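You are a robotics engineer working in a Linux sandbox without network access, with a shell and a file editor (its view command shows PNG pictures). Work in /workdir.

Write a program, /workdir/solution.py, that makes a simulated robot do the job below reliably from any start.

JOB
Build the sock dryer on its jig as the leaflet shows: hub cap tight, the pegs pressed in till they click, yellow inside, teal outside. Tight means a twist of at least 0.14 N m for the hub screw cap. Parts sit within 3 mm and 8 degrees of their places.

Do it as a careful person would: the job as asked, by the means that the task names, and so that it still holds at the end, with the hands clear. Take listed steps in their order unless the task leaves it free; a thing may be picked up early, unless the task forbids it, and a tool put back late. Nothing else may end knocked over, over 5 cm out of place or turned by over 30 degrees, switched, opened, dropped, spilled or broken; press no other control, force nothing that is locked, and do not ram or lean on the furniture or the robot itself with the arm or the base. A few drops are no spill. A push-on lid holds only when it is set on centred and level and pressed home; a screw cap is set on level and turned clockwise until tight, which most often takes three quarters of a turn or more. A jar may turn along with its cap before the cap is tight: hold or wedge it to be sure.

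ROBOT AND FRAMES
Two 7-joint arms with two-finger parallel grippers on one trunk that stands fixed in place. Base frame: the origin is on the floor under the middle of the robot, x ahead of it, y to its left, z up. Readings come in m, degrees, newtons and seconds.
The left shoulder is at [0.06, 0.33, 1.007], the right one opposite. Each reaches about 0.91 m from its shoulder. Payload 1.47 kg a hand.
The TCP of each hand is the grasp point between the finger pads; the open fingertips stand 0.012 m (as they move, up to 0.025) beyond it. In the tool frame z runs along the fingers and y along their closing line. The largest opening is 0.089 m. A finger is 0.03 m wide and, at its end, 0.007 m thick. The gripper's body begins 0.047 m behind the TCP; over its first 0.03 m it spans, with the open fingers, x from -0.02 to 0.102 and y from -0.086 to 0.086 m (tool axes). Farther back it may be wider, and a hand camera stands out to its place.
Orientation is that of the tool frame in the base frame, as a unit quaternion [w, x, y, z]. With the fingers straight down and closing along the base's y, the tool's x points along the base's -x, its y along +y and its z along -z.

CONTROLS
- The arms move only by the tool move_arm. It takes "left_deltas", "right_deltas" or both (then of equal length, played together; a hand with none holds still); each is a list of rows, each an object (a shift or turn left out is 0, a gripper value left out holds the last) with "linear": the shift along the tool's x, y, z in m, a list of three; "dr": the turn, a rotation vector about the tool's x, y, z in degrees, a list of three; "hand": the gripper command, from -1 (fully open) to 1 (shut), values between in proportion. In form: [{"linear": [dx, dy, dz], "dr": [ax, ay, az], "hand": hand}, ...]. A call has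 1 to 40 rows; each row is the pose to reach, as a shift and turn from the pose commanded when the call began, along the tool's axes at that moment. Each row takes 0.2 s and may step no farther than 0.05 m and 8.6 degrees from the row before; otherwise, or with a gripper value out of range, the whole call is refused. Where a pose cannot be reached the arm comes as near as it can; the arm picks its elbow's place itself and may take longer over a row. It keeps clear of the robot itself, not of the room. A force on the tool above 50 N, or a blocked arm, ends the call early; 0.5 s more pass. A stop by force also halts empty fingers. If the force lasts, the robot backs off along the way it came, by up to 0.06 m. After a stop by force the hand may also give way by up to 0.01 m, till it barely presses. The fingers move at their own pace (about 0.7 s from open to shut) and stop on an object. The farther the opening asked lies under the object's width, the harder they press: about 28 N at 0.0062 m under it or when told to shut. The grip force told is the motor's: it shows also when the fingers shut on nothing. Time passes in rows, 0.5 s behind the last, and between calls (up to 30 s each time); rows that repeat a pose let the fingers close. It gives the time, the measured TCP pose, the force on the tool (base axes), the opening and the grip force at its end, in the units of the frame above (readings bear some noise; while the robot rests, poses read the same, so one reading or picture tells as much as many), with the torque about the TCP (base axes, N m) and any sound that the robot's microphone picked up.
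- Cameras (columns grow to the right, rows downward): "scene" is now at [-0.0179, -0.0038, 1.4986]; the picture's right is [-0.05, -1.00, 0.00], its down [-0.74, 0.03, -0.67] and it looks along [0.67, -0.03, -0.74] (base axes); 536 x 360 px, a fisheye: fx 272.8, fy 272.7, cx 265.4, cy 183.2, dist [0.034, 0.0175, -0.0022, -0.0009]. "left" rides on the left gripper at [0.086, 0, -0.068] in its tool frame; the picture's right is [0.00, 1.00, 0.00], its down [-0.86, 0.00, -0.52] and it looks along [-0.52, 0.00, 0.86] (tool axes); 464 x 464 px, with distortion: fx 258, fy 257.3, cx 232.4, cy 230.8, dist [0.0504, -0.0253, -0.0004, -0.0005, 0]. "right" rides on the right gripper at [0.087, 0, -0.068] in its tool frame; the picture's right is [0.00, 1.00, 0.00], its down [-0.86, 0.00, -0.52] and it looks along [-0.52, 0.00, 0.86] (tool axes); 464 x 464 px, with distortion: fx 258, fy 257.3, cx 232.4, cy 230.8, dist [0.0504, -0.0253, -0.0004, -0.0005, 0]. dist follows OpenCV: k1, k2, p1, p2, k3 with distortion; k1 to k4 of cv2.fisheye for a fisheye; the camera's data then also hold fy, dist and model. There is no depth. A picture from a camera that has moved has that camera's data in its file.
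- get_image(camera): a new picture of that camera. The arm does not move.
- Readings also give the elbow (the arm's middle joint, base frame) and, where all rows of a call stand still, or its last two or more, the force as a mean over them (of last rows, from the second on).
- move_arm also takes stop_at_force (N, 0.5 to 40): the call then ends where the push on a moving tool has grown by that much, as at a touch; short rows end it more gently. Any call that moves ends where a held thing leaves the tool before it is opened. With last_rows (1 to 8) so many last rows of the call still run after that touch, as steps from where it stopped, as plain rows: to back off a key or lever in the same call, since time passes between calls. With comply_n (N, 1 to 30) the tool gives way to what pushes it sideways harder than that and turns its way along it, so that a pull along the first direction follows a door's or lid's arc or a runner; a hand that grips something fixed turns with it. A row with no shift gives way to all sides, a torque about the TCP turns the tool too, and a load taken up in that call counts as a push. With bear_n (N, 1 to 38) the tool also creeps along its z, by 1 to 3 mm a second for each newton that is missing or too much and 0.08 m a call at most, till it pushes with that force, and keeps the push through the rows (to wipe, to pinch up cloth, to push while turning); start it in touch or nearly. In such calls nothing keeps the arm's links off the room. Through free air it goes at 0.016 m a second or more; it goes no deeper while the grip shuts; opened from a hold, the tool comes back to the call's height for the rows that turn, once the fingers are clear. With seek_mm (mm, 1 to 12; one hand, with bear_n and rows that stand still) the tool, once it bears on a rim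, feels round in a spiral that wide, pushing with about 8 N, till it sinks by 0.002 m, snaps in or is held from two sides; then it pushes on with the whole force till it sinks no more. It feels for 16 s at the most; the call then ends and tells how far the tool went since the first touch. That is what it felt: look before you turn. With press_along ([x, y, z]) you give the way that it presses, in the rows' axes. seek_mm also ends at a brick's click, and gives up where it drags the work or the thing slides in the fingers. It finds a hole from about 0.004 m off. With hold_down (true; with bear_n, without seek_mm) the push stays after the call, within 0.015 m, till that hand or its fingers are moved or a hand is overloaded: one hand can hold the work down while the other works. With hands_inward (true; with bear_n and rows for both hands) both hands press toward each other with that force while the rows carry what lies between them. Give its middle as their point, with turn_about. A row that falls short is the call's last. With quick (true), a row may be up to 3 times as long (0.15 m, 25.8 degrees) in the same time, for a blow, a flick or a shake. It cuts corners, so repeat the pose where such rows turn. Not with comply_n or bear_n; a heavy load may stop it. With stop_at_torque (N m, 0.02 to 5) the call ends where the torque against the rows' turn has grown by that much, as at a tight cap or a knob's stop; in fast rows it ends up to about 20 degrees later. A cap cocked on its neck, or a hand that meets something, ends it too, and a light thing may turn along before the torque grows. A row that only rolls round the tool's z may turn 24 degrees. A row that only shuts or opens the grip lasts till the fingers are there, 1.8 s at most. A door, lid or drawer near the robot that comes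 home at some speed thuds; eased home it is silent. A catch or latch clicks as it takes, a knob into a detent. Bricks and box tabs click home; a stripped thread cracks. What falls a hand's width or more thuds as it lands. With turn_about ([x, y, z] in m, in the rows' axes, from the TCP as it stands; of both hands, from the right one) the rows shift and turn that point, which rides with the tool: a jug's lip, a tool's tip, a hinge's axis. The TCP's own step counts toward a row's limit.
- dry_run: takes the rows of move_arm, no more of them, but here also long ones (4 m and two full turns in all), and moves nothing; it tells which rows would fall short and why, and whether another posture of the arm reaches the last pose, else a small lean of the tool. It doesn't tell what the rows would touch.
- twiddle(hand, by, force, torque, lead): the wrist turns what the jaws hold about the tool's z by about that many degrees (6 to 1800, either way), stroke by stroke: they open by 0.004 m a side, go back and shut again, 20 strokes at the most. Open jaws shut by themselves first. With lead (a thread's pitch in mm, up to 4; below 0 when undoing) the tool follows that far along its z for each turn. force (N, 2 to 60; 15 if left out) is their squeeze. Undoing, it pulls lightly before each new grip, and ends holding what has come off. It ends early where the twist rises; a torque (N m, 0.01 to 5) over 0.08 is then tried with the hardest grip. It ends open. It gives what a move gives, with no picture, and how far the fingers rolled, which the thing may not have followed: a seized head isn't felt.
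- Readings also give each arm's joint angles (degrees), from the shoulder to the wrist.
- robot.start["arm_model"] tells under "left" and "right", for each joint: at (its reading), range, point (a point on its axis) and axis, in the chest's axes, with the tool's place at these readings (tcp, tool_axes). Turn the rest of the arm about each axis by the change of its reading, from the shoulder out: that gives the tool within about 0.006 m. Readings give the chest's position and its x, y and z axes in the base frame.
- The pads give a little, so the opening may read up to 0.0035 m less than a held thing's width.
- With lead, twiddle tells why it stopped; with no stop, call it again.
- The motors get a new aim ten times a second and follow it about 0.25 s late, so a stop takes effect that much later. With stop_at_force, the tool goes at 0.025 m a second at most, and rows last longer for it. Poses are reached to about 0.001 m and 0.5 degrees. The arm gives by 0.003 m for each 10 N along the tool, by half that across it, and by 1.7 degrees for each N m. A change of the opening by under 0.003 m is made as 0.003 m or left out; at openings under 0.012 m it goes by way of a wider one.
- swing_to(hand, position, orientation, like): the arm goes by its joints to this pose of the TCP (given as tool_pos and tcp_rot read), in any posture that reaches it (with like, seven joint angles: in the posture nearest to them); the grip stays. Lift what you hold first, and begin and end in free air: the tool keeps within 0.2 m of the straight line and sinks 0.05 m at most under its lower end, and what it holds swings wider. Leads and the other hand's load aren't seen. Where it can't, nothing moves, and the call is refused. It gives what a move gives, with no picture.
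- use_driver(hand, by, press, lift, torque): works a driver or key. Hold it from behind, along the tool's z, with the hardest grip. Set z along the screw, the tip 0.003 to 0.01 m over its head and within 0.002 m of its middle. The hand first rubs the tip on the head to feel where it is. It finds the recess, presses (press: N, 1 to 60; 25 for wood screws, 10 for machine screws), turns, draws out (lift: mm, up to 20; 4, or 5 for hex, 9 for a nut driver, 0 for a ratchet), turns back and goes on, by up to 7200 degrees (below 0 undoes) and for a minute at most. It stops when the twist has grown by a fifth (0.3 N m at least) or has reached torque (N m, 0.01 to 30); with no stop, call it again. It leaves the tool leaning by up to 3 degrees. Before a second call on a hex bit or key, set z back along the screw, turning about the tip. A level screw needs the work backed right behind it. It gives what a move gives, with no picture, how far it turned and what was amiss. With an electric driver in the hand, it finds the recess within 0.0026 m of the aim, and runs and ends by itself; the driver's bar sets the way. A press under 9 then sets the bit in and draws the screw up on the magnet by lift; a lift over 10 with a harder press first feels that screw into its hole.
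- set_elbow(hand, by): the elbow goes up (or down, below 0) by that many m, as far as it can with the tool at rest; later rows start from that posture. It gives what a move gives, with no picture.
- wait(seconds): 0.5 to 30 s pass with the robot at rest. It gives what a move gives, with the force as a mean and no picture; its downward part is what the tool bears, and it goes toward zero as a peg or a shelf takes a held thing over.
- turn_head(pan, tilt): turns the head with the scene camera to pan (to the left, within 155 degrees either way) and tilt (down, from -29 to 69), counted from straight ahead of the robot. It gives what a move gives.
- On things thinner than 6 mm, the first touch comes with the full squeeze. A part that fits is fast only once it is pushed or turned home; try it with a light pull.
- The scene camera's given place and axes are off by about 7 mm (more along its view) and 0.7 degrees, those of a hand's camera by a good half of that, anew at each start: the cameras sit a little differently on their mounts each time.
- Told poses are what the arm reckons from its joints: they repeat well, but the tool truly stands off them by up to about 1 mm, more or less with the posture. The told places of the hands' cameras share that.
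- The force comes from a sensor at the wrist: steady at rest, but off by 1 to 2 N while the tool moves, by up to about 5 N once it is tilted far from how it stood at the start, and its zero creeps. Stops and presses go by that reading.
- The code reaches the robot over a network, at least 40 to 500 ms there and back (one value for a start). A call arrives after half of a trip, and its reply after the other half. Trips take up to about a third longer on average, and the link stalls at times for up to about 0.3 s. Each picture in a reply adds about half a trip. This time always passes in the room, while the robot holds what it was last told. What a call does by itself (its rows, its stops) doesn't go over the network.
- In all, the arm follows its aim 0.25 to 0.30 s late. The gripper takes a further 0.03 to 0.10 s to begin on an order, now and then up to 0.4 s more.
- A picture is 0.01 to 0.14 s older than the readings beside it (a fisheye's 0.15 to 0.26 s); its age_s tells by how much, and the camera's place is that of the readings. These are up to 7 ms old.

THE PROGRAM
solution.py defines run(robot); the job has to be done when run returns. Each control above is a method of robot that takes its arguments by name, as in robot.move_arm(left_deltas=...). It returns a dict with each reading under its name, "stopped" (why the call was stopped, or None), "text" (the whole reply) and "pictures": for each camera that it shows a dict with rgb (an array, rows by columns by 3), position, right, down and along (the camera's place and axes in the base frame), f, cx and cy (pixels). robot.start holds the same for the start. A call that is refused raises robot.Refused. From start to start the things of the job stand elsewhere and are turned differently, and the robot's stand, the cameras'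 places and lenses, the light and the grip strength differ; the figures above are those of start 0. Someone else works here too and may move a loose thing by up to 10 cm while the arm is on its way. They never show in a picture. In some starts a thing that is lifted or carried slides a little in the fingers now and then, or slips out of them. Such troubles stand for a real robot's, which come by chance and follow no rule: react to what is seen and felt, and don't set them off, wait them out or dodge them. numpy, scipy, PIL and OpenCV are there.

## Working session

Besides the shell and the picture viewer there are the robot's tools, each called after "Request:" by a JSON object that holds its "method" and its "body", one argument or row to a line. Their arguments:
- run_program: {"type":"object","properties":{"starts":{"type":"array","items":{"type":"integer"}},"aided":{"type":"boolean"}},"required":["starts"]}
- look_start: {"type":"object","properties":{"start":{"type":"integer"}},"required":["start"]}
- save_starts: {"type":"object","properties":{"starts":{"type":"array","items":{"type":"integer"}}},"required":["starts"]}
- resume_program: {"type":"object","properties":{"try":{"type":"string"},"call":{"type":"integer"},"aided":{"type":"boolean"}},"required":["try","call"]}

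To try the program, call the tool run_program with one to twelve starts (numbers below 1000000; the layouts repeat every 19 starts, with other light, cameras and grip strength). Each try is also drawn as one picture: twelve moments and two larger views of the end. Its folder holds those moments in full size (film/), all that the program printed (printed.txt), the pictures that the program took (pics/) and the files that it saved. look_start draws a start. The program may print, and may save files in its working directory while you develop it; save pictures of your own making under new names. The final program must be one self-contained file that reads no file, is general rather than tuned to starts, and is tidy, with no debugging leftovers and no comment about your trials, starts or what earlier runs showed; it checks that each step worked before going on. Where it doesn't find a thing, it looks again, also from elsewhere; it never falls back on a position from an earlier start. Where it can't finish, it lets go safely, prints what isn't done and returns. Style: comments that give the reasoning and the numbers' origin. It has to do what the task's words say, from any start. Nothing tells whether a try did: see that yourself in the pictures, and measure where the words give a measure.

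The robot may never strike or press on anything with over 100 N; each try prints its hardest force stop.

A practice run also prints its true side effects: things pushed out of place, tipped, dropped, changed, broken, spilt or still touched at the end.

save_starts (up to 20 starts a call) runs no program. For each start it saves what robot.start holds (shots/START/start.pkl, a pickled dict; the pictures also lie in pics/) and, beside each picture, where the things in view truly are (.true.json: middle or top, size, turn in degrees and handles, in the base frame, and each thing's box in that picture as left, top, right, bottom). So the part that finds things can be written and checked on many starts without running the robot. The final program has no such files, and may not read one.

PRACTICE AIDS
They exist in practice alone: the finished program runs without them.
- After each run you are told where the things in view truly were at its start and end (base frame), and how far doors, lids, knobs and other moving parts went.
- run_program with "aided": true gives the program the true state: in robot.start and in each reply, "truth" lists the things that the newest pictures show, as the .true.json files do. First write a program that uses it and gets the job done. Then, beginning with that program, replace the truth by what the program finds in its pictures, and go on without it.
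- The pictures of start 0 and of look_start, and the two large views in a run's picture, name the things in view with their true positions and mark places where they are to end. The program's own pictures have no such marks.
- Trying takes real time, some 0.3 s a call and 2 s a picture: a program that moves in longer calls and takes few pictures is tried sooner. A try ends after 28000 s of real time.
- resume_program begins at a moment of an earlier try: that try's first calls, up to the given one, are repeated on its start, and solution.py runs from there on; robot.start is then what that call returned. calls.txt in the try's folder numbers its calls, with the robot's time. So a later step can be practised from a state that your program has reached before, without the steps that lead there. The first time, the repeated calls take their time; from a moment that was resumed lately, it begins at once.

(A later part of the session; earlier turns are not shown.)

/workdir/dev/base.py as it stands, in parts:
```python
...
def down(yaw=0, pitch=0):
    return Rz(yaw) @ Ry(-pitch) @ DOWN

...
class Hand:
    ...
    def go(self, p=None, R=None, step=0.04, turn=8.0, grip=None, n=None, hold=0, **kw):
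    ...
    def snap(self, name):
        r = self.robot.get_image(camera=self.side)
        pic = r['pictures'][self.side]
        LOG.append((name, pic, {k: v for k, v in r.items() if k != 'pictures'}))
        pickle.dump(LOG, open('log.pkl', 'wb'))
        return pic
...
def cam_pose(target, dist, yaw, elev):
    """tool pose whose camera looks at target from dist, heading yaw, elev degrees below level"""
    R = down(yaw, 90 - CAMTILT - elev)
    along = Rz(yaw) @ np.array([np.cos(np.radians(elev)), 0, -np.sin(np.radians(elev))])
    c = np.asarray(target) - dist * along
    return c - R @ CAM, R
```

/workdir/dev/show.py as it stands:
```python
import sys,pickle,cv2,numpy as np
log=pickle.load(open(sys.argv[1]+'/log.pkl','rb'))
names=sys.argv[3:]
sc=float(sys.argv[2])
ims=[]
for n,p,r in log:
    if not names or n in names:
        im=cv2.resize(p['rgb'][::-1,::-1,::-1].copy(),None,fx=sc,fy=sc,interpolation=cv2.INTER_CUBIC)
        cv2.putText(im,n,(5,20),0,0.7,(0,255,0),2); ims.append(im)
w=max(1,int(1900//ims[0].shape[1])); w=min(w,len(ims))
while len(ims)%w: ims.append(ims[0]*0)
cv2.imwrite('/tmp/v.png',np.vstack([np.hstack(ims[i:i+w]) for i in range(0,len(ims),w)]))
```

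View /workdir/runs/002_start0/film.png

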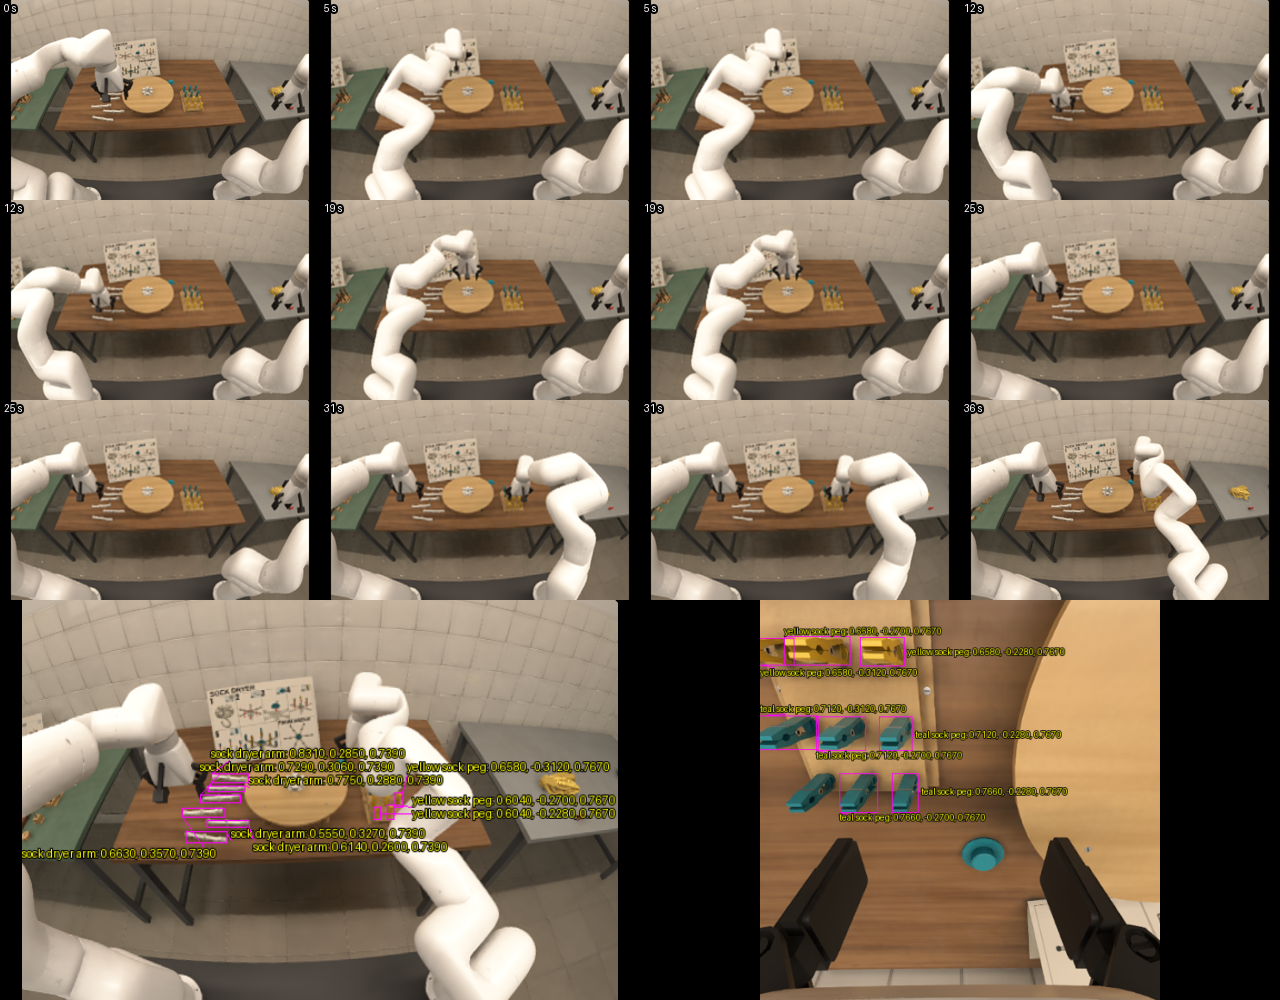

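```bash
cd /workdir; python3 -c "
import pickle,collections
log=pickle.load(open('runs/002_start0/log.pkl','rb'))
for n,p,r in log:
    t=r['truth']
    print(n,list(r.keys()),type(t),len(t), collections.Counter(x['name'] for x in t))
print(log[-1][2]['text'])
print(log[-1][2]['truth'])
print({k:v for k,v in log[-1][1].items() if k!='rgb'})
"; ls runs; cat runs/002_start0/printed.txt | tail -3
```

```text
a ['stopped', 'text', 'taken', 'truth'] <class 'list'> 16 Counter({'sock dryer arm': 6, 'yellow sock peg': 5, 'teal sock peg': 5})
leaflet ['stopped', 'text', 'taken', 'truth'] <class 'list'> 16 Counter({'sock dryer arm': 6, 'yellow sock peg': 5, 'teal sock peg': 5})
arms ['stopped', 'text', 'taken', 'truth'] <class 'list'> 16 Counter({'sock dryer arm': 6, 'yellow sock peg': 5, 'teal sock peg': 5})
arms_close ['stopped', 'text', 'taken', 'truth'] <class 'list'> 16 Counter({'sock dryer arm': 6, 'yellow sock peg': 5, 'teal sock peg': 5})
hub ['stopped', 'text', 'taken', 'truth'] <class 'list'> 16 Counter({'sock dryer arm': 6, 'yellow sock peg': 5, 'teal sock peg': 5})
hub2 ['stopped', 'text', 'taken', 'truth'] <class 'list'> 16 Counter({'sock dryer arm': 6, 'yellow sock peg': 5, 'teal sock peg': 5})
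pegs ['stopped', 'text', 'taken', 'truth'] <class 'list'> 16 Counter({'sock dryer arm': 6, 'yellow sock peg': 5, 'teal sock peg': 5})
pegs2 ['stopped', 'text', 'taken', 'truth'] <class 'list'> 16 Counter({'sock dryer arm': 6, 'yellow sock peg': 5, 'teal sock peg': 5})
cap ['stopped', 'text', 'taken', 'truth'] <class 'list'> 16 Counter({'sock dryer arm': 6, 'yellow sock peg': 5, 'teal sock peg': 5})
taken
[{'name': 'sock dryer arm', 'centre': [0.555, 0.327, 0.739], 'size': [0.148, 0.017, 0.018], 'yaw': 78.0, 'tilt': 0, 'foot_top_z': [0.73, 0.748]}, {'name': 'sock dryer arm', 'centre': [0.614, 0.26, 0.739], 'size': [0.148, 0.017, 0.018], 'yaw': 85.0, 'tilt': 0, 'foot_top_z': [0.73, 0.748]}, {'name': 'sock dryer arm', 'centre': [0.663, 0.357, 0.739], 'size': [0.148, 0.017, 0.018], 'yaw': 92.0, 'tilt': 0, 'foot_top_z': [0.73, 0.748]}, {'name': 'sock dryer arm', 'centre': [0.729, 0.306, 0.739], 'size': [0.148, 0.017, 0.018], 'yaw': 90.0, 'tilt': 0, 'foot_top_z': [0.73, 0.748]}, {'name': 'sock dryer arm', 'centre': [0.775, 0.288, 0.739], 'size': [0.148, 0.017, 0.018], 'yaw': 86.0, 'tilt': 0, 'foot_top_z': [0.73, 0.748]}, {'name': 'sock dryer arm', 'centre': [0.831, 0.285, 0.739], 'size': [0.148, 0.017, 0.018], 'yaw': 77.0, 'tilt': 0, 'foot_top_z': [0.73, 0.748]}, {'name': 'yellow sock peg', 'centre': [0.604, -0.228, 0.767], 'size': [0.016, 0.013, 0.065], 'yaw': 0.0, 'tilt': 0, 'foot_top_z': [0.735, 0.8]}, {'name': 'teal sock peg', 'centre': [0.712, -0.228, 0.767], 'size': [0.016, 0.013, 0.065], 'yaw': 0.0, 'tilt': 0, 'foot_top_z': [0.735, 0.8]}, {'name': 'yellow sock peg', 'centre': [0.604, -0.27, 0.767], 'size': [0.016, 0.013, 0.065], 'yaw': 0.0, 'tilt': 0, 'foot_top_z': [0.735, 0.8]}, {'name': 'teal sock peg', 'centre': [0.712, -0.27, 0.767], 'size': [0.016, 0.013, 0.065], 'yaw':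 0.0, 'tilt': 0, 'foot_top_z': [0.735, 0.8]}, {'name': 'yellow sock peg', 'centre': [0.604, -0.312, 0.767], 'size': [0.016, 0.013, 0.065], 'yaw': 0.0, 'tilt': 0, 'foot_top_z': [0.735, 0.8]}, {'name': 'teal sock peg', 'centre': [0.712, -0.312, 0.767], 'size': [0.016, 0.013, 0.065], 'yaw': 0.0, 'tilt': 0, 'foot_top_z': [0.735, 0.8]}, {'name': 'yellow sock peg', 'centre': [0.658, -0.228, 0.767], 'size': [0.016, 0.013, 0.065], 'yaw': 0.0, 'tilt': 0, 'foot_top_z': [0.735, 0.8]}, {'name': 'teal sock peg', 'centre': [0.766, -0.228, 0.767], 'size': [0.016, 0.013, 0.065], 'yaw': 0.0, 'tilt': 0, 'foot_top_z': [0.735, 0.8]}, {'name': 'yellow sock peg', 'centre': [0.658, -0.27, 0.767], 'size': [0.016, 0.013, 0.065], 'yaw': 0.0, 'tilt': 0, 'foot_top_z': [0.735, 0.8]}, {'name': 'teal sock peg', 'centre': [0.766, -0.27, 0.767], 'size': [0.016, 0.013, 0.065], 'yaw': 0.0, 'tilt': 0, 'foot_top_z': [0.735, 0.8]}]
{'position': array([ 0.6602, -0.1804,  0.9539]), 'right': array([ 0.002 ,  1.    , -0.0012]), 'down': array([ 0.8558, -0.0011,  0.5173]), 'along': array([ 0.5173, -0.002 , -0.8558]), 'f': 258.0, 'cx': 232.4, 'cy': 230.8, 'fy': 257.3, 'dist': array([ 0.0504, -0.0253, -0.0004, -0.0005,  0.    ]), 'model': 'radial', 'age_s': 0.032}
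002_start0
[0.79052961 0.08       1.01143415]
go left [0.7  0.02 0.88] stopped None err 0.0030495901363954132
go right [ 0.8  -0.15  0.9 ] stopped None err 0.0634032333560364
```

```bash
cd /workdir/dev && cat > kin.py <<'EOF'
import numpy as np, pickle
from scipy.spatial.transform import Rotation as Rot
class Kin:
    def __init__(self, start, side):
        m = start['arm_model'][side]
        self.at = np.radians(m['at']); self.lim = np.radians(m['range'])
        self.pt = np.array(m['point']); self.ax = np.array(m['axis']); self.ax /= np.linalg.norm(self.ax, axis=1)[:, None]
        self.tcp = np.array(m['tcp']); self.R0 = np.array(m['tool_axes']).T
        self.c = np.array(start['chest position']); self.C = np.array(start['chest axes']).T
    def fk(self, q):
        R = np.eye(3); t = np.zeros(3); pts = []; axs = []
        for i in range(7):
            pts.append(R @ self.pt[i] + t); axs.append(R @ self.ax[i])
            Ri = Rot.from_rotvec(self.ax[i] * (q[i] - self.at[i])).as_matrix()
            t = t + R @ (self.pt[i] - Ri @ self.pt[i]); R = R @ Ri
        return self.c + self.C @ (R @ self.tcp + t), self.C @ R @ self.R0, self.c + np.array(pts) @ self.C.T, np.array(axs) @ self.C.T
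if __name__ == '__main__':
    s = pickle.load(open('../shots/0/start.pkl', 'rb'))
    np.set_printoptions(precision=4, suppress=True)
    for side in ('left', 'right'):
        k = Kin(s, side)
        for x in k.fk(np.zeros(7)): print(x)
    k = Kin(s, 'left')
    print(k.fk(np.radians([74.4, 17.0, -61.6, 100.0, 15.7, 72.5, -171.0]))[:2])
EOF
python3 kin.py
cat > e2.py <<'EOF'
def run(robot):
    L, Rr = Hand(robot, 'left'), Hand(robot, 'right')
    def rd(H): print({k:v for k,v in H.r.items() if k.startswith(H.side) and 'elbow' not in k}, H.r['stopped'])
    L.go([0.55, 0.2, 1.0], down(-20)); rd(L)
    for i,(t,d,yaw,el) in enumerate([([1.0, 0.10, 0.80], 0.2, -10, 25),([1.0, 0.0, 0.80], 0.24, -15, 25),([1.02, 0.16, 0.90], 0.2, -10, 15),([1.02, 0.05, 0.90], 0.22, -10, 15)]):
        p, R = cam_pose(t, d, yaw, el)
        print(p)
        L.go(p, R); rd(L); L.snap('leaflet%d'%i)
    L.go([0.68, 0.1, 0.98], down(-20))
    hub=np.array([0.73,0.02,0.81])
    for i,(d,yaw,el) in enumerate([(0.16,-20,59),(0.16,-70,59),(0.16,20,59),(0.16,-20,35),(0.16,-20,85),(0.16,-70,85),(0.3,-20,85)]):
        p, R = cam_pose(hub, d, yaw, el)
        L.go(p, R); rd(L); L.snap('hub%d'%i)
    L.go([0.62, 0.1, 0.9], down(-20), grip=1, hold=4); rd(L); L.snap('shut')
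    L.go([0.62, 0.1, 0.86]); rd(L)
    L.go([0.62, 0.1, 0.76], stop_at_force=4, step=0.005); rd(L); print(L.r['text'])
    L.go([0.62, 0.1, 0.9])
    L.go([0.50, 0.2, 0.9]); L.go([0.50, 0.2, 0.78])
    L.go([0.50, 0.2, 0.72], stop_at_force=4, step=0.005); rd(L)
    L.go([0.50, 0.2, 0.8], grip=-1)
    p, R = cam_pose([0.72,0.02,0.76], 0.4, -20, 15); L.go([0.45,0.2,0.9]); L.go(p,R); L.snap('side')
    L.go([0.50, 0.3, 1.0], down(0))
EOF
cat base.py e2.py > ../solution.py
```

```text
[-0.0408  0.3299  1.8892]
[[-1.      0.0001  0.0001]
 [-0.0001 -1.      0.0001]
 [ 0.0001  0.0001  1.    ]]
[[ 0.0601  0.33    1.007 ]
 [ 0.0601  0.33    1.007 ]
 [ 0.0601  0.33    1.3   ]
 [ 0.1126  0.33    1.3   ]
 [ 0.0352  0.33    1.6424]
 [ 0.0352  0.33    1.6424]
 [-0.0408  0.33    1.7394]]
[[ 0.      0.     -1.    ]
 [ 0.0002  1.      0.    ]
 [ 0.      0.     -1.    ]
 [ 0.0002  1.     -0.    ]
 [-0.      0.     -1.    ]
 [ 0.0001  1.     -0.0001]
 [-0.0001 -0.0001 -1.    ]]
[-0.0411 -0.33    1.8893]
[[-1.     -0.0002 -0.0001]
 [ 0.0002 -1.      0.0001]
 [-0.0001  0.0001  1.    ]]
[[ 0.0599 -0.33    1.007 ]
 [ 0.0599 -0.33    1.007 ]
 [ 0.0599 -0.33    1.3   ]
 [ 0.1124 -0.3301  1.3   ]
 [ 0.035  -0.33    1.6425]
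 [ 0.035  -0.33    1.6425]
 [-0.041  -0.33    1.7395]]
[[ 0.      0.      1.    ]
 [ 0.0002  1.      0.    ]
 [ 0.     -0.      1.    ]
 [ 0.0002  1.     -0.    ]
 [-0.      0.0001  1.    ]
 [ 0.0002  1.     -0.0001]
 [-0.0001  0.0001  1.    ]]
(array([0.5498, 0.1494, 1.0002]), array([[-1.    ,  0.0007, -0.0026],
       [ 0.0007,  1.    , -0.0002],
       [ 0.0026, -0.0002, -1.    ]]))
```

```bash
cd /workdir/dev && cat > geo.py <<'EOF'
import numpy as np, cv2, pickle
def K(p): return np.array([[p['f'],0,p['cx']],[0,p['fy'],p['cy']],[0,0,1.]])
def Rc(p): return np.array([p['right'],p['down'],p['along']],float).T
def rays(p,uv):
    uv=np.asarray(uv,float).reshape(-1,1,2)
    if p['model']=='fisheye': n=cv2.fisheye.undistortPoints(uv,K(p),np.array(p['dist'],float))
    else: n=cv2.undistortPoints(uv,K(p),np.array(p['dist'],float))
    d=np.c_[n.reshape(-1,2),np.ones(len(n))]@Rc(p).T
    return d/np.linalg.norm(d,axis=1)[:,None]
def proj(p,X):
    X=np.asarray(X,float); sh=X.shape[:-1]
    c=(X.reshape(-1,3)-p['position'])@Rc(p)
    x,y=c[:,0]/c[:,2],c[:,1]/c[:,2]; r2=x*x+y*y; d=p['dist']
    if p['model']=='fisheye':
        r=np.sqrt(r2)+1e-12; t=np.arctan(r); s=t*(1+d[0]*t**2+d[1]*t**4+d[2]*t**6+d[3]*t**8)/r; xd,yd=x*s,y*s
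    else:
        s=1+d[0]*r2+d[1]*r2*r2
        xd=x*s+2*d[2]*x*y+d[3]*(r2+2*x*x); yd=y*s+d[2]*(r2+2*y*y)+2*d[3]*x*y
    return np.c_[p['f']*xd+p['cx'],p['fy']*yd+p['cy']].reshape(sh+(2,))
def onz(p,uv,z):
    d=rays(p,uv); return p['position']+d*((z-p['position'][2])/d[:,2])[:,None]
def tri(obs):
    A=np.zeros((3,3));b=np.zeros(3)
    for p,uv in obs:
        d=rays(p,uv)[0];M=np.eye(3)-np.outer(d,d);A+=M;b+=M@p['position']
    return np.linalg.solve(A,b)
def ortho(p,c,z,half,res):
    n=int(2*half/res); g=(np.arange(n)-(n-1)/2)*res
    X=np.stack([c[0]-g[:,None]+0*g[None,:],c[1]-g[None,:]+0*g[:,None],np.full((n,n),z)],-1)
    uv=proj(p,X).astype(np.float32)
    return cv2.remap(p['rgb'],uv[...,0],uv[...,1],cv2.INTER_CUBIC)
def load(d): return {n:p for n,p,r in pickle.load(open('/workdir/runs/'+d+'/log.pkl','rb'))}
EOF
python3 -c "
from geo import *
L=load('002_start0')
# hub post top, picked in the 2x flipped view
print(onz(L['hub2'],[463-(1366-928)/2,463-368/2],0.82), onz(L['hub2'],[463-(1366-928)/2,463-368/2],0.80))
print(tri([(L['pegs2'],[463-279/2,463-(1040-928)/2]),(L['cap'],[463-(1336-928)/2,463-(1246-928)/2])]))
"
```

```text
[[0.72893519 0.02929438 0.82      ]] [[0.74679114 0.03036827 0.8       ]]
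[ 0.88543496 -0.15105725  0.74402461]
```

```bash
cd /workdir/dev && sed -i 's/(0.16,-20,85),(0.16,-70,85)/(0.18,-20,80),(0.18,-70,80)/' e2.py && cat base.py e2.py > ../solution.py
```

```text
(no output)
```

Request:
{"method": "run_program", "body": {
  "starts": [0],
  "aided": true
}}

```text
start 0: the program ran to its end; ended at 67 s after 37 calls; force stops 0; side effects: none; picture: runs/003_start0/film.png
truly, at the start (base frame, m): sock dryer arm middle [0.555, 0.327, 0.739], turned 78.0 degrees; sock dryer arm middle [0.614, 0.26, 0.739], turned 85.0 degrees; sock dryer arm middle [0.663, 0.357, 0.739], turned 92.0 degrees; sock dryer arm middle [0.729, 0.306, 0.739], turned 90.0 degrees; sock dryer arm middle [0.775, 0.288, 0.739], turned 86.0 degrees; sock dryer arm middle [0.831, 0.285, 0.739], turned 77.0 degrees; yellow sock peg middle [0.604, -0.228, 0.767], turned 0.0 degrees; teal sock peg middle [0.712, -0.228, 0.767], turned 0.0 degrees; yellow sock peg middle [0.604, -0.27, 0.767], turned 0.0 degrees; teal sock peg middle [0.712, -0.27, 0.767], turned 0.0 degrees; yellow sock peg middle [0.604, -0.312, 0.767], turned 0.0 degrees; teal sock peg middle [0.712, -0.312, 0.767], turned 0.0 degrees; yellow sock peg middle [0.658, -0.228, 0.767], turned 0.0 degrees; teal sock peg middle [0.766, -0.228, 0.767], turned 0.0 degrees; yellow sock peg middle [0.658, -0.27, 0.767], turned 0.0 degrees; teal sock peg middle [0.766, -0.27, 0.767], turned 0.0 degrees
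truly, at the end (base frame, m): sock dryer arm middle [0.555, 0.327, 0.739], turned 78.0 degrees; sock dryer arm middle [0.614, 0.26, 0.739], turned 85.0 degrees; sock dryer arm middle [0.663, 0.357, 0.739], turned 92.0 degrees; sock dryer arm middle [0.729, 0.306, 0.739], turned 90.0 degrees; sock dryer arm middle [0.775, 0.288, 0.739], turned 86.0 degrees; sock dryer arm middle [0.831, 0.285, 0.739], turned 77.0 degrees; yellow sock peg middle [0.604, -0.228, 0.767], turned 0.0 degrees; teal sock peg middle [0.712, -0.228, 0.767], turned 0.0 degrees; yellow sock peg middle [0.604, -0.27, 0.767], turned 0.0 degrees; teal sock peg middle [0.712, -0.27, 0.767], turned 0.0 degrees; yellow sock peg middle [0.604, -0.312, 0.767], turned 0.0 degrees; teal sock peg middle [0.712, -0.312, 0.767], turned 0.0 degrees; yellow sock peg middle [0.658, -0.228, 0.767], turned 0.0 degrees; teal sock peg middle [0.766, -0.228, 0.767], turned 0.0 degrees; yellow sock peg middle [0.658, -0.27, 0.767], turned 0.0 degrees; teal sock peg middle [0.766, -0.27, 0.767], turned 0.0 degrees
allow a turn about the tool's z of": [130.0, -220.0]} None
go left [0.62 0.1  0.76] stopped stopped in row 9 (left hand): the force on the tool changed by as much as was asked; the commanded pose now lies on the row's line, as far along as the tool got err 0.14518736170893115
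{'left_tool_pos': [0.5476, -0.0015, 0.8344], 'left_tcp_rot': [0.127, -0.462, 0.877, -0.023], 'left_contact_force': [0.3, 0.3, 0.5], 'left_ft_torque': [-0.05, 0.07, -0.01], 'left_opening': 0.0, 'left_grip_force': 22.6, 'left_joint angles': [160.3, -65.8, -98.5, 101.7, -82.5, 79.2, -43.7], "left joints allow a turn about the tool's z of": [130.0, -220.0]} stopped in row 9 (left hand): the force on the tool changed by as much as was asked; the commanded pose now lies on the row's line, as far along as the tool got
time_s: 49.2
left_tool_pos: [0.5476, -0.0015, 0.8344]
left_tcp_rot: [0.127, -0.462, 0.877, -0.023]
left_contact_force: [0.3, 0.3, 0.5]
left_ft_torque: [-0.05, 0.07, -0.01]
left_opening: 0.0
left_grip_force: 22.6
left_joint angles: [160.3, -65.8, -98.5, 101.7, -82.5, 79.2, -43.7]
left_elbow: [0.3321, 0.372, 1.1199]
right_tool_pos: [0.3418, -0.6147, 1.0495]
right_tcp_rot: [0.0, 0.0, 1.0, 0.0]
right_contact_force: [0.0, 0.0, 0.1]
right_ft_torque: [-0.01, 0.01, -0.01]
right_opening: 0.0887
right_grip_force: 0.0
right_joint angles: [-43.2, -15.3, -1.8, 119.2, -0.5, 76.1, 135.2]
right_elbow: [0.0391, -0.3131, 1.3031]
left joints allow a turn about the tool's z of: [130.0, -220.0]
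chest position: [-0.0, -0.0, 1.007]
chest axes: [[1.0, 0.0, 0.0], [0.0, 1.0, 0.0], [0.0, 0.0, 1.0]]
head pan, tilt: [-2.6, 48.1]
stopped in row 9 (left hand): the force on the tool changed by as much as was asked; the commanded pose now lies on the row's line, as far along as the tool got
go left [0.5  0.2  0.72] stopped stopped in row 7 (left hand): the force on the tool changed by as much as was asked; the commanded pose now lies on the row's line, as far along as the tool got err 0.0371006738483279
{'left_tool_pos': [0.4998, 0.2001, 0.7571], 'left_tcp_rot': [0.127, -0.462, 0.877, -0.023], 'left_contact_force': [-0.2, 0.9, 0.5], 'left_ft_torque': [-0.1, 0.01, -0.03], 'left_opening': 0.0, 'left_grip_force': 22.8, 'left_joint angles': [121.3, -67.7, -99.2, 133.9, -95.3, 68.7, -47.3], "left joints allow a turn about the tool's z of": [120.0, -220.0]} stopped in row 7 (left hand): the force on the tool changed by as much as was asked; the commanded pose now lies on the row's line, as far along as the tool got
```

```bash
cd /workdir; cut -c1-330 runs/003_start0/printed.txt | grep -v "^right\|^left_\|^chest\|^head" | head -50; python3 dev/show.py runs/003_start0 2 leaflet0 leaflet1 leaflet2 leaflet3
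```

```text
{'left_tool_pos': [0.5495, 0.1988, 1.0011], 'left_tcp_rot': [0.0, 0.173, 0.985, 0.001], 'left_contact_force': [0.0, 0.3, -0.2], 'left_ft_torque': [-0.04, -0.01, -0.01], 'left_opening': 0.0887, 'left_grip_force': 0.0, 'left_joint angles': [130.5, -16.1, -108.0, 103.8, -16.3, 71.9, -173.0], "left joints allow a turn about the tool
[0.92943815 0.11244196 0.87649377]
go left [0.92943815 0.11244196 0.87649377] stopped None err 0.08587580634875563
{'left_tool_pos': [0.8497, 0.1306, 0.9027], 'left_tcp_rot': [0.231, 0.103, 0.967, -0.021], 'left_contact_force': [1.1, 0.4, 0.5], 'left_ft_torque': [-0.04, 0.17, -0.04], 'left_opening': 0.0887, 'left_grip_force': 0.1, 'left_joint angles': [175.4, -79.0, -100.3, 35.9, -84.6, 67.8, -159.7], 'left hand out of reach, approached as f
[0.89577401 0.02792727 0.8933985 ]
go left [0.89577401 0.02792727 0.8933985 ] stopped None err 0.08778699470528636
{'left_tool_pos': [0.8282, 0.0805, 0.9128], 'left_tcp_rot': [0.23, 0.129, 0.964, -0.029], 'left_contact_force': [0.5, 0.5, 0.2], 'left_ft_torque': [-0.07, 0.08, -0.05], 'left_opening': 0.0887, 'left_grip_force': 0.1, 'left_joint angles': [175.5, -80.9, -90.0, 41.8, -94.6, 72.1, -156.5], 'left hand out of reach, approached as far
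[0.93742894 0.17455951 0.9628897 ]
go left [0.93742894 0.17455951 0.9628897 ] stopped None err 0.07937738875803067
{'left_tool_pos': [0.8777, 0.2229, 0.9828], 'left_tcp_rot': [0.316, 0.089, 0.944, -0.025], 'left_contact_force': [0.6, 0.5, 0.5], 'left_ft_torque': [-0.08, 0.1, -0.06], 'left_opening': 0.0887, 'left_grip_force': 0.0, 'left_joint angles': [160.7, -77.9, -88.1, 46.7, -94.6, 64.6, -160.8], "left joints allow a turn about the tool's
[0.91840392 0.06791413 0.96806608]
go left [0.91840392 0.06791413 0.96806608] stopped None err 0.08057582637178969
{'left_tool_pos': [0.8596, 0.12, 0.986], 'left_tcp_rot': [0.316, 0.088, 0.944, -0.023], 'left_contact_force': [1.0, 0.9, 0.3], 'left_ft_torque': [-0.09, 0.13, -0.09], 'left_opening': 0.0887, 'left_grip_force': 0.1, 'left_joint angles': [170.8, -76.2, -91.2, 44.4, -96.4, 66.0, -152.4], "left joints allow a turn about the tool's z
go left [0.68 0.1  0.98] stopped None err 0.08716134464313872
go left [0.73373569 0.01864032 0.8791959 ] stopped None err 0.109688623315329
{'left_tool_pos': [0.6595, 0.0805, 0.9311], 'left_tcp_rot': [-0.06, 0.175, 0.983, 0.006], 'left_contact_force': [0.0, 0.0, -0.5], 'left_ft_torque': [0.01, 0.01, 0.0], 'left_opening': 0.0887, 'left_grip_force': 0.0, 'left_joint angles': [175.5, -72.5, -89.6, 46.7, -73.9, 108.2, -155.6], 'left hand out of reach, approached as far 
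go left [0.73135968 0.01626431 0.8791959 ] stopped None err 0.10990231046803726
{'left_tool_pos': [0.6569, 0.0793, 0.9298], 'left_tcp_rot': [-0.058, 0.356, 0.933, -0.007], 'left_contact_force': [0.1, 0.0, -0.6], 'left_ft_torque': [-0.01, 0.02, -0.01], 'left_opening': 0.0887, 'left_grip_force': 0.2, 'left_joint angles': [175.3, -79.3, -74.3, 48.8, -88.4, 114.4, -175.3], 'left hand out of reach, approached as
go left [0.73373569 0.02135968 0.8791959 ] stopped None err 0.11227893009357183
{'left_tool_pos': [0.6566, 0.0852, 0.93], 'left_tcp_rot': [-0.044, -0.41, 0.91, 0.036], 'left_contact_force': [-0.1, -0.1, -0.6], 'left_ft_torque': [0.01, -0.01, 0.0], 'left_opening': 0.0887, 'left_grip_force': 0.1, 'left_joint angles': [173.6, -79.3, -74.7, 50.8, -87.6, 114.1, -84.7], "left joints allow a turn about the tool's 
go left [0.70696554 0.02838386 0.87483056] stopped None err 0.10626788070599978
{'left_tool_pos': [0.6299, 0.0779, 0.9287], 'left_tcp_rot': [0.153, -0.065, 0.985, 0.036], 'left_contact_force': [0.7, 0.4, -0.1], 'left_ft_torque': [-0.06, 0.1, -0.01], 'left_opening': 0.0887, 'left_grip_force': 0.0, 'left_joint angles': [154.4, -80.8, -75.7, 93.0, -98.1, 101.9, -106.6], "left joints allow a turn about the tool
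go left [0.75352617 0.01143718 0.89287142] stopped None err 0.12628997105290157
{'left_tool_pos': [0.6579, 0.0823, 0.9351], 'left_tcp_rot': [-0.058, -0.073, 0.995, 0.02], 'left_contact_force': [0.1, 0.0, -0.8], 'left_ft_torque': [0.01, 0.02, -0.01], 'left_opening': 0.0887, 'left_grip_force': 0.0, 'left_joint angles': [175.9, -77.4, -77.2, 46.6, -85.6, 114.0, -126.3], 'left hand out of reach, approached as f
go left [ 0.73856282 -0.00352617  0.89287142] stopped None err 0.12551479323303008
{'left_tool_pos': [0.6574, 0.0824, 0.9351], 'left_tcp_rot': [-0.058, -0.053, 0.997, 0.024], 'left_contact_force': [-0.1, 0.1, -0.7], 'left_ft_torque': [-0.02, -0.01, 0.0], 'left_opening': 0.0887, 'left_grip_force': 0.1, 'left_joint angles': [175.5, -72.2, -89.3, 46.8, -74.1, 109.1, -129.2], 'left hand out of reach, approached as
go left [0.75039583 0.01257653 1.0099174 ] stopped None err 0.1590093207529141
{'left_tool_pos': [0.6157, 0.0888, 1.0464], 'left_tcp_rot': [-0.073, -0.445, 0.884, -0.127], 'left_contact_force': [-0.1, -0.1, -0.4], 'left_ft_torque': [0.0, -0.02, 0.0], 'left_opening': 0.0887, 'left_grip_force': 0.0, 'left_joint angles': [150.2, -65.7, -77.9, 74.0, -57.4, 94.8, -74.3], "left joints allow a turn about the tool
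go left [0.62 0.1  0.9 ] stopped None err 0.13966595862986803
{'left_tool_pos': [0.5297, -0.0065, 0.9032], 'left_tcp_rot': [0.127, -0.462, 0.877, -0.023], 'left_contact_force': [0.2, 0.5, 0.0], 'left_mean force': [0.32, 0.16, -0.24], 'left_ft_torque': [-0.08, 0.03, -0.02], 'left_opening': 0.0, 'left_grip_force': 23.1, 'left_joint angles': [159.0, -61.3, -91.2, 101.3, -76.8, 85.2, -44.5], "
go left [0.62 0.1  0.86] stopped None err 0.130687336800472
{'left_tool_pos': [0.5397, -0.003, 0.8647], 'left_tcp_rot': [0.127, -0.462, 0.877, -0.023], 'left_contact_force': [0.4, 0.6, -0.1], 'left_ft_torque': [-0.09, 0.06, -0.02], 'left_opening': 0.0, 'left_grip_force': 22.9, 'left_joint angles': [159.5, -63.8, -95.2, 101.9, -80.0, 81.8, -44.1], "left joints allow a turn about the tool'
go left [0.62 0.1  0.76] stopped stopped in row 9 (left hand): the force on the tool changed by as much as was asked; the commanded pose now lies on the row's line, as far along as the tool got err 0.14518736170893115
{'left_tool_pos': [0.5476, -0.0015, 0.8344], 'left_tcp_rot': [0.127, -0.462, 0.877, -0.023], 'left_contact_force': [0.3, 0.3, 0.5], 'left_ft_torque': [-0.05, 0.07, -0.01], 'left_opening': 0.0, 'left_grip_force': 22.6, 'left_joint angles': [160.3, -65.8, -98.5, 101.7, -82.5, 79.2, -43.7], "left joints allow a turn about the tool'
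time_s: 49.2
left joints allow a turn about the tool's z of: [130.0, -220.0]
stopped in row 9 (left hand): the force on the tool changed by as much as was asked; the commanded pose now lies on the row's line, as far along as the tool got
go left [0.5  0.2  0.72] stopped stopped in row 7 (left hand): the force on the tool changed by as much as was asked; the commanded pose now lies on the row's line, as far along as the tool got err 0.0371006738483279
{'left_tool_pos': [0.4998, 0.2001, 0.7571], 'left_tcp_rot': [0.127, -0.462, 0.877, -0.023], 'left_contact_force': [-0.2, 0.9, 0.5], 'left_ft_torque': [-0.1, 0.01, -0.03], 'left_opening': 0.0, 'left_grip_force': 22.8, 'left_joint angles': [121.3, -67.7, -99.2, 133.9, -95.3, 68.7, -47.3], "left joints allow a turn about the tool's
```

View /tmp/v.png

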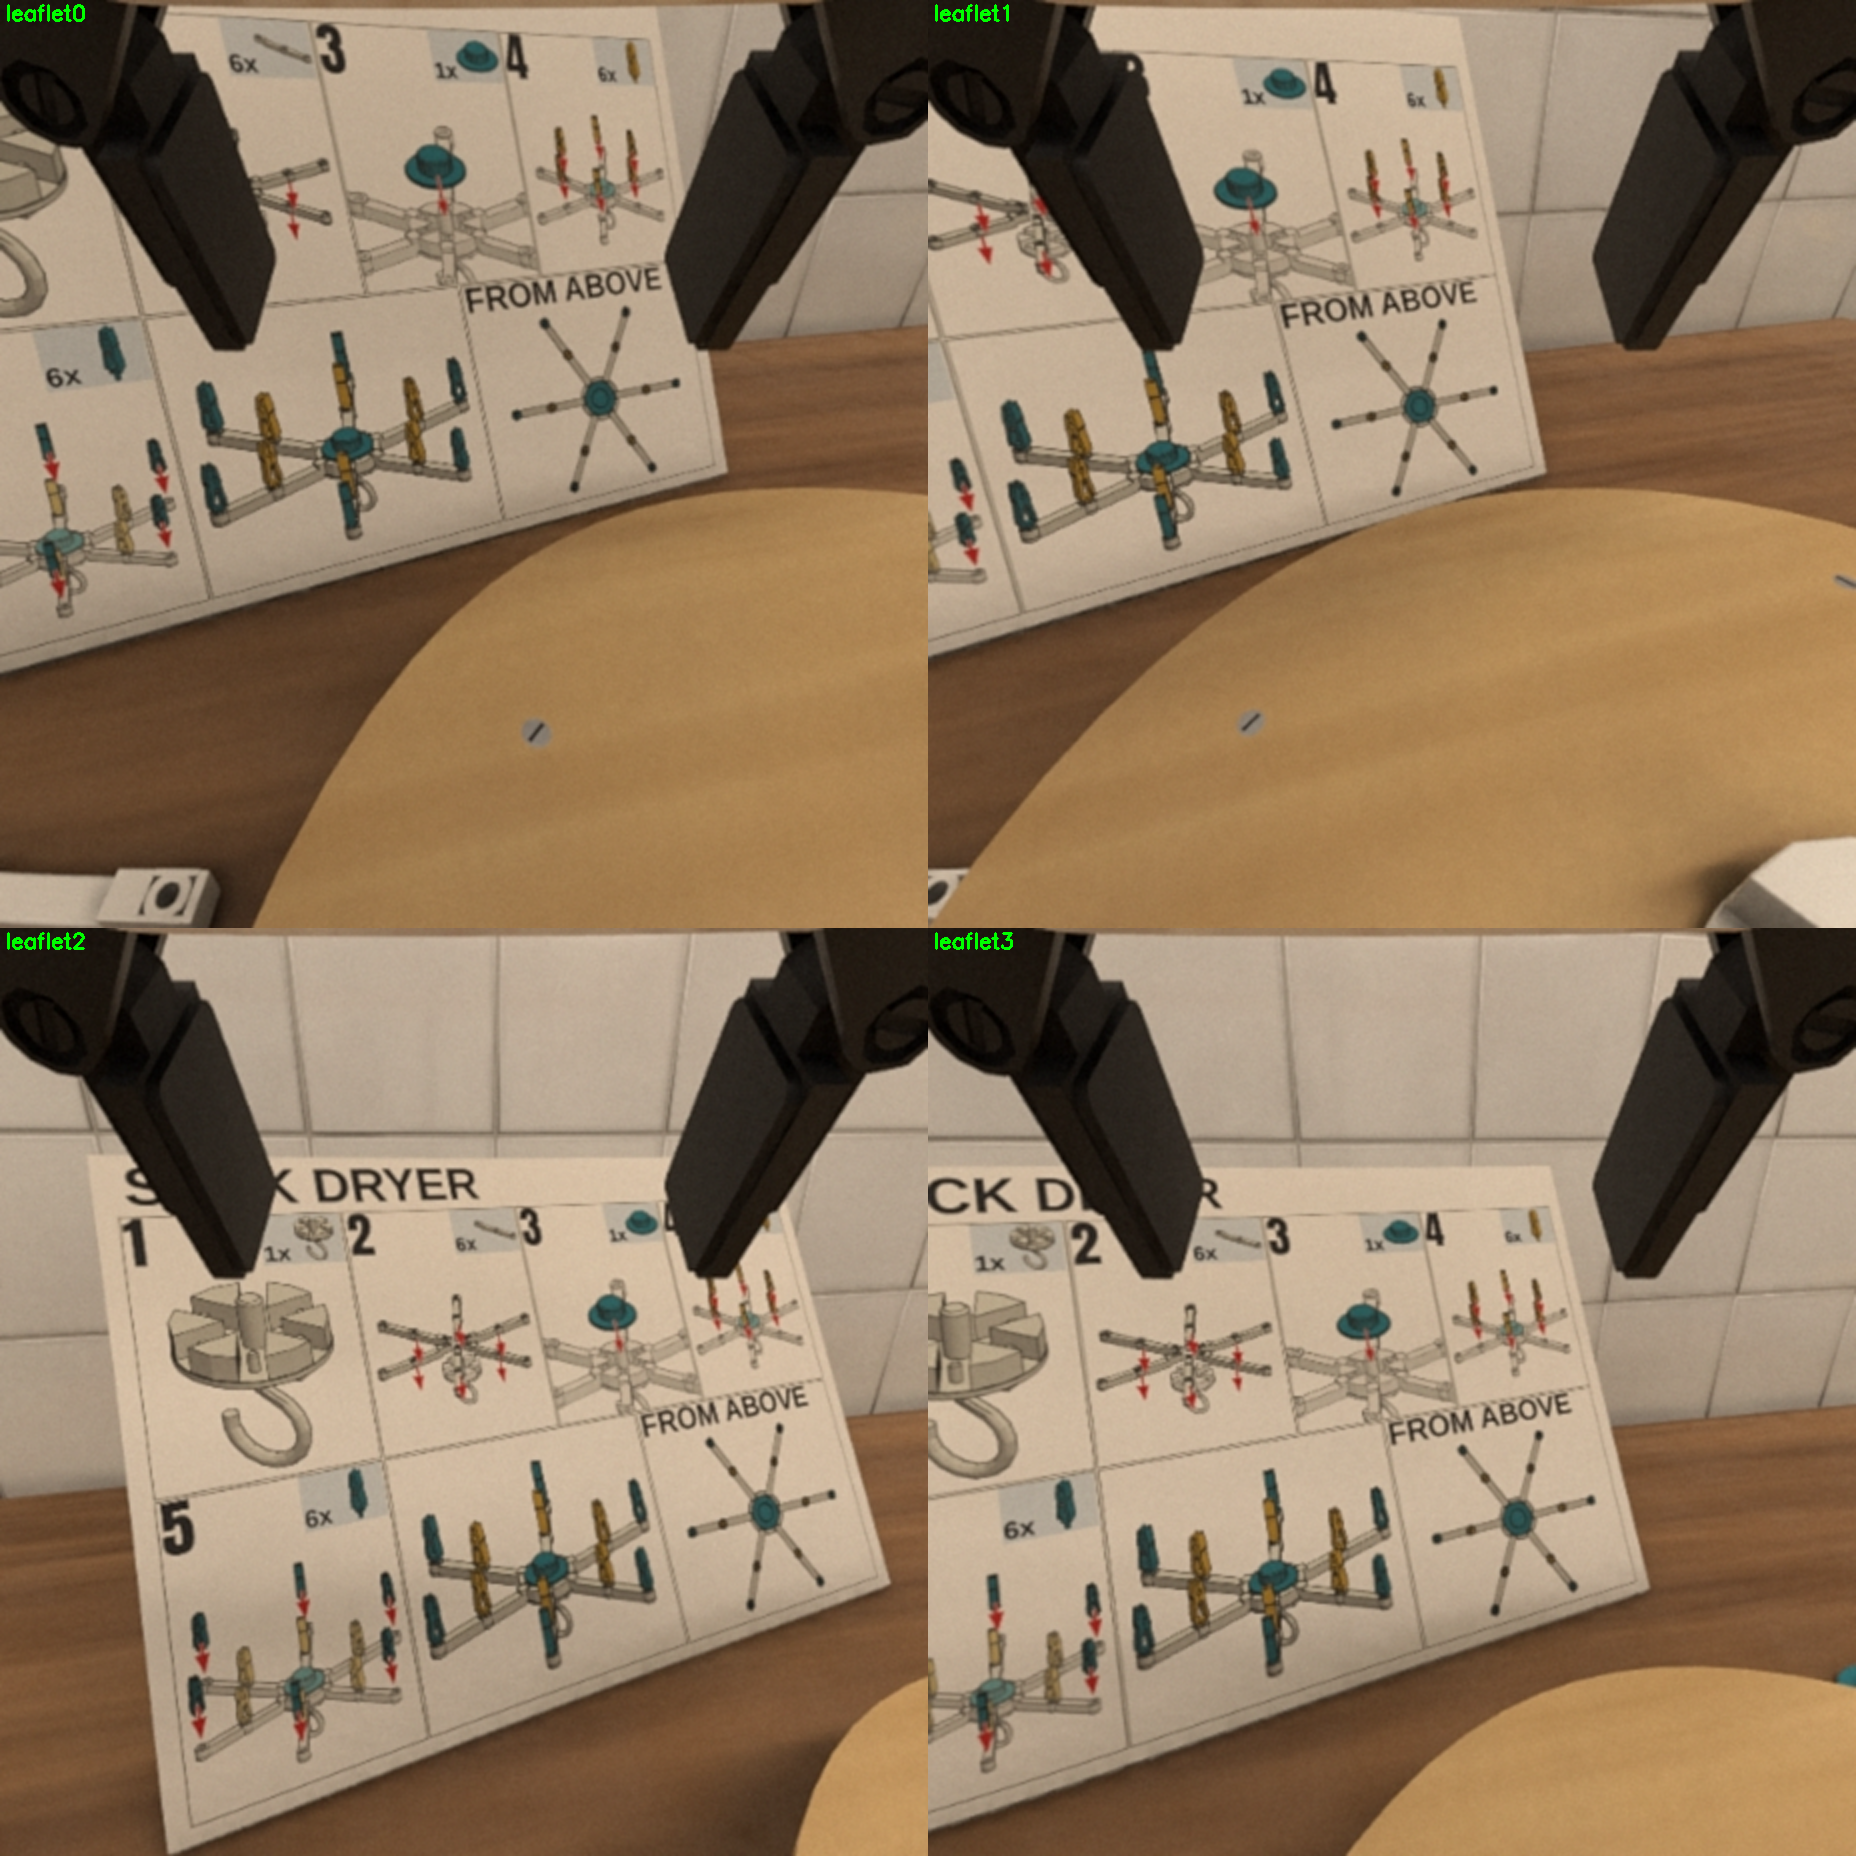

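```bash
cd /workdir; python3 dev/show.py runs/003_start0 1.3 hub0 hub1 hub2 hub3 hub6 shut side hub4 hub5
```

```text
(no output)
```

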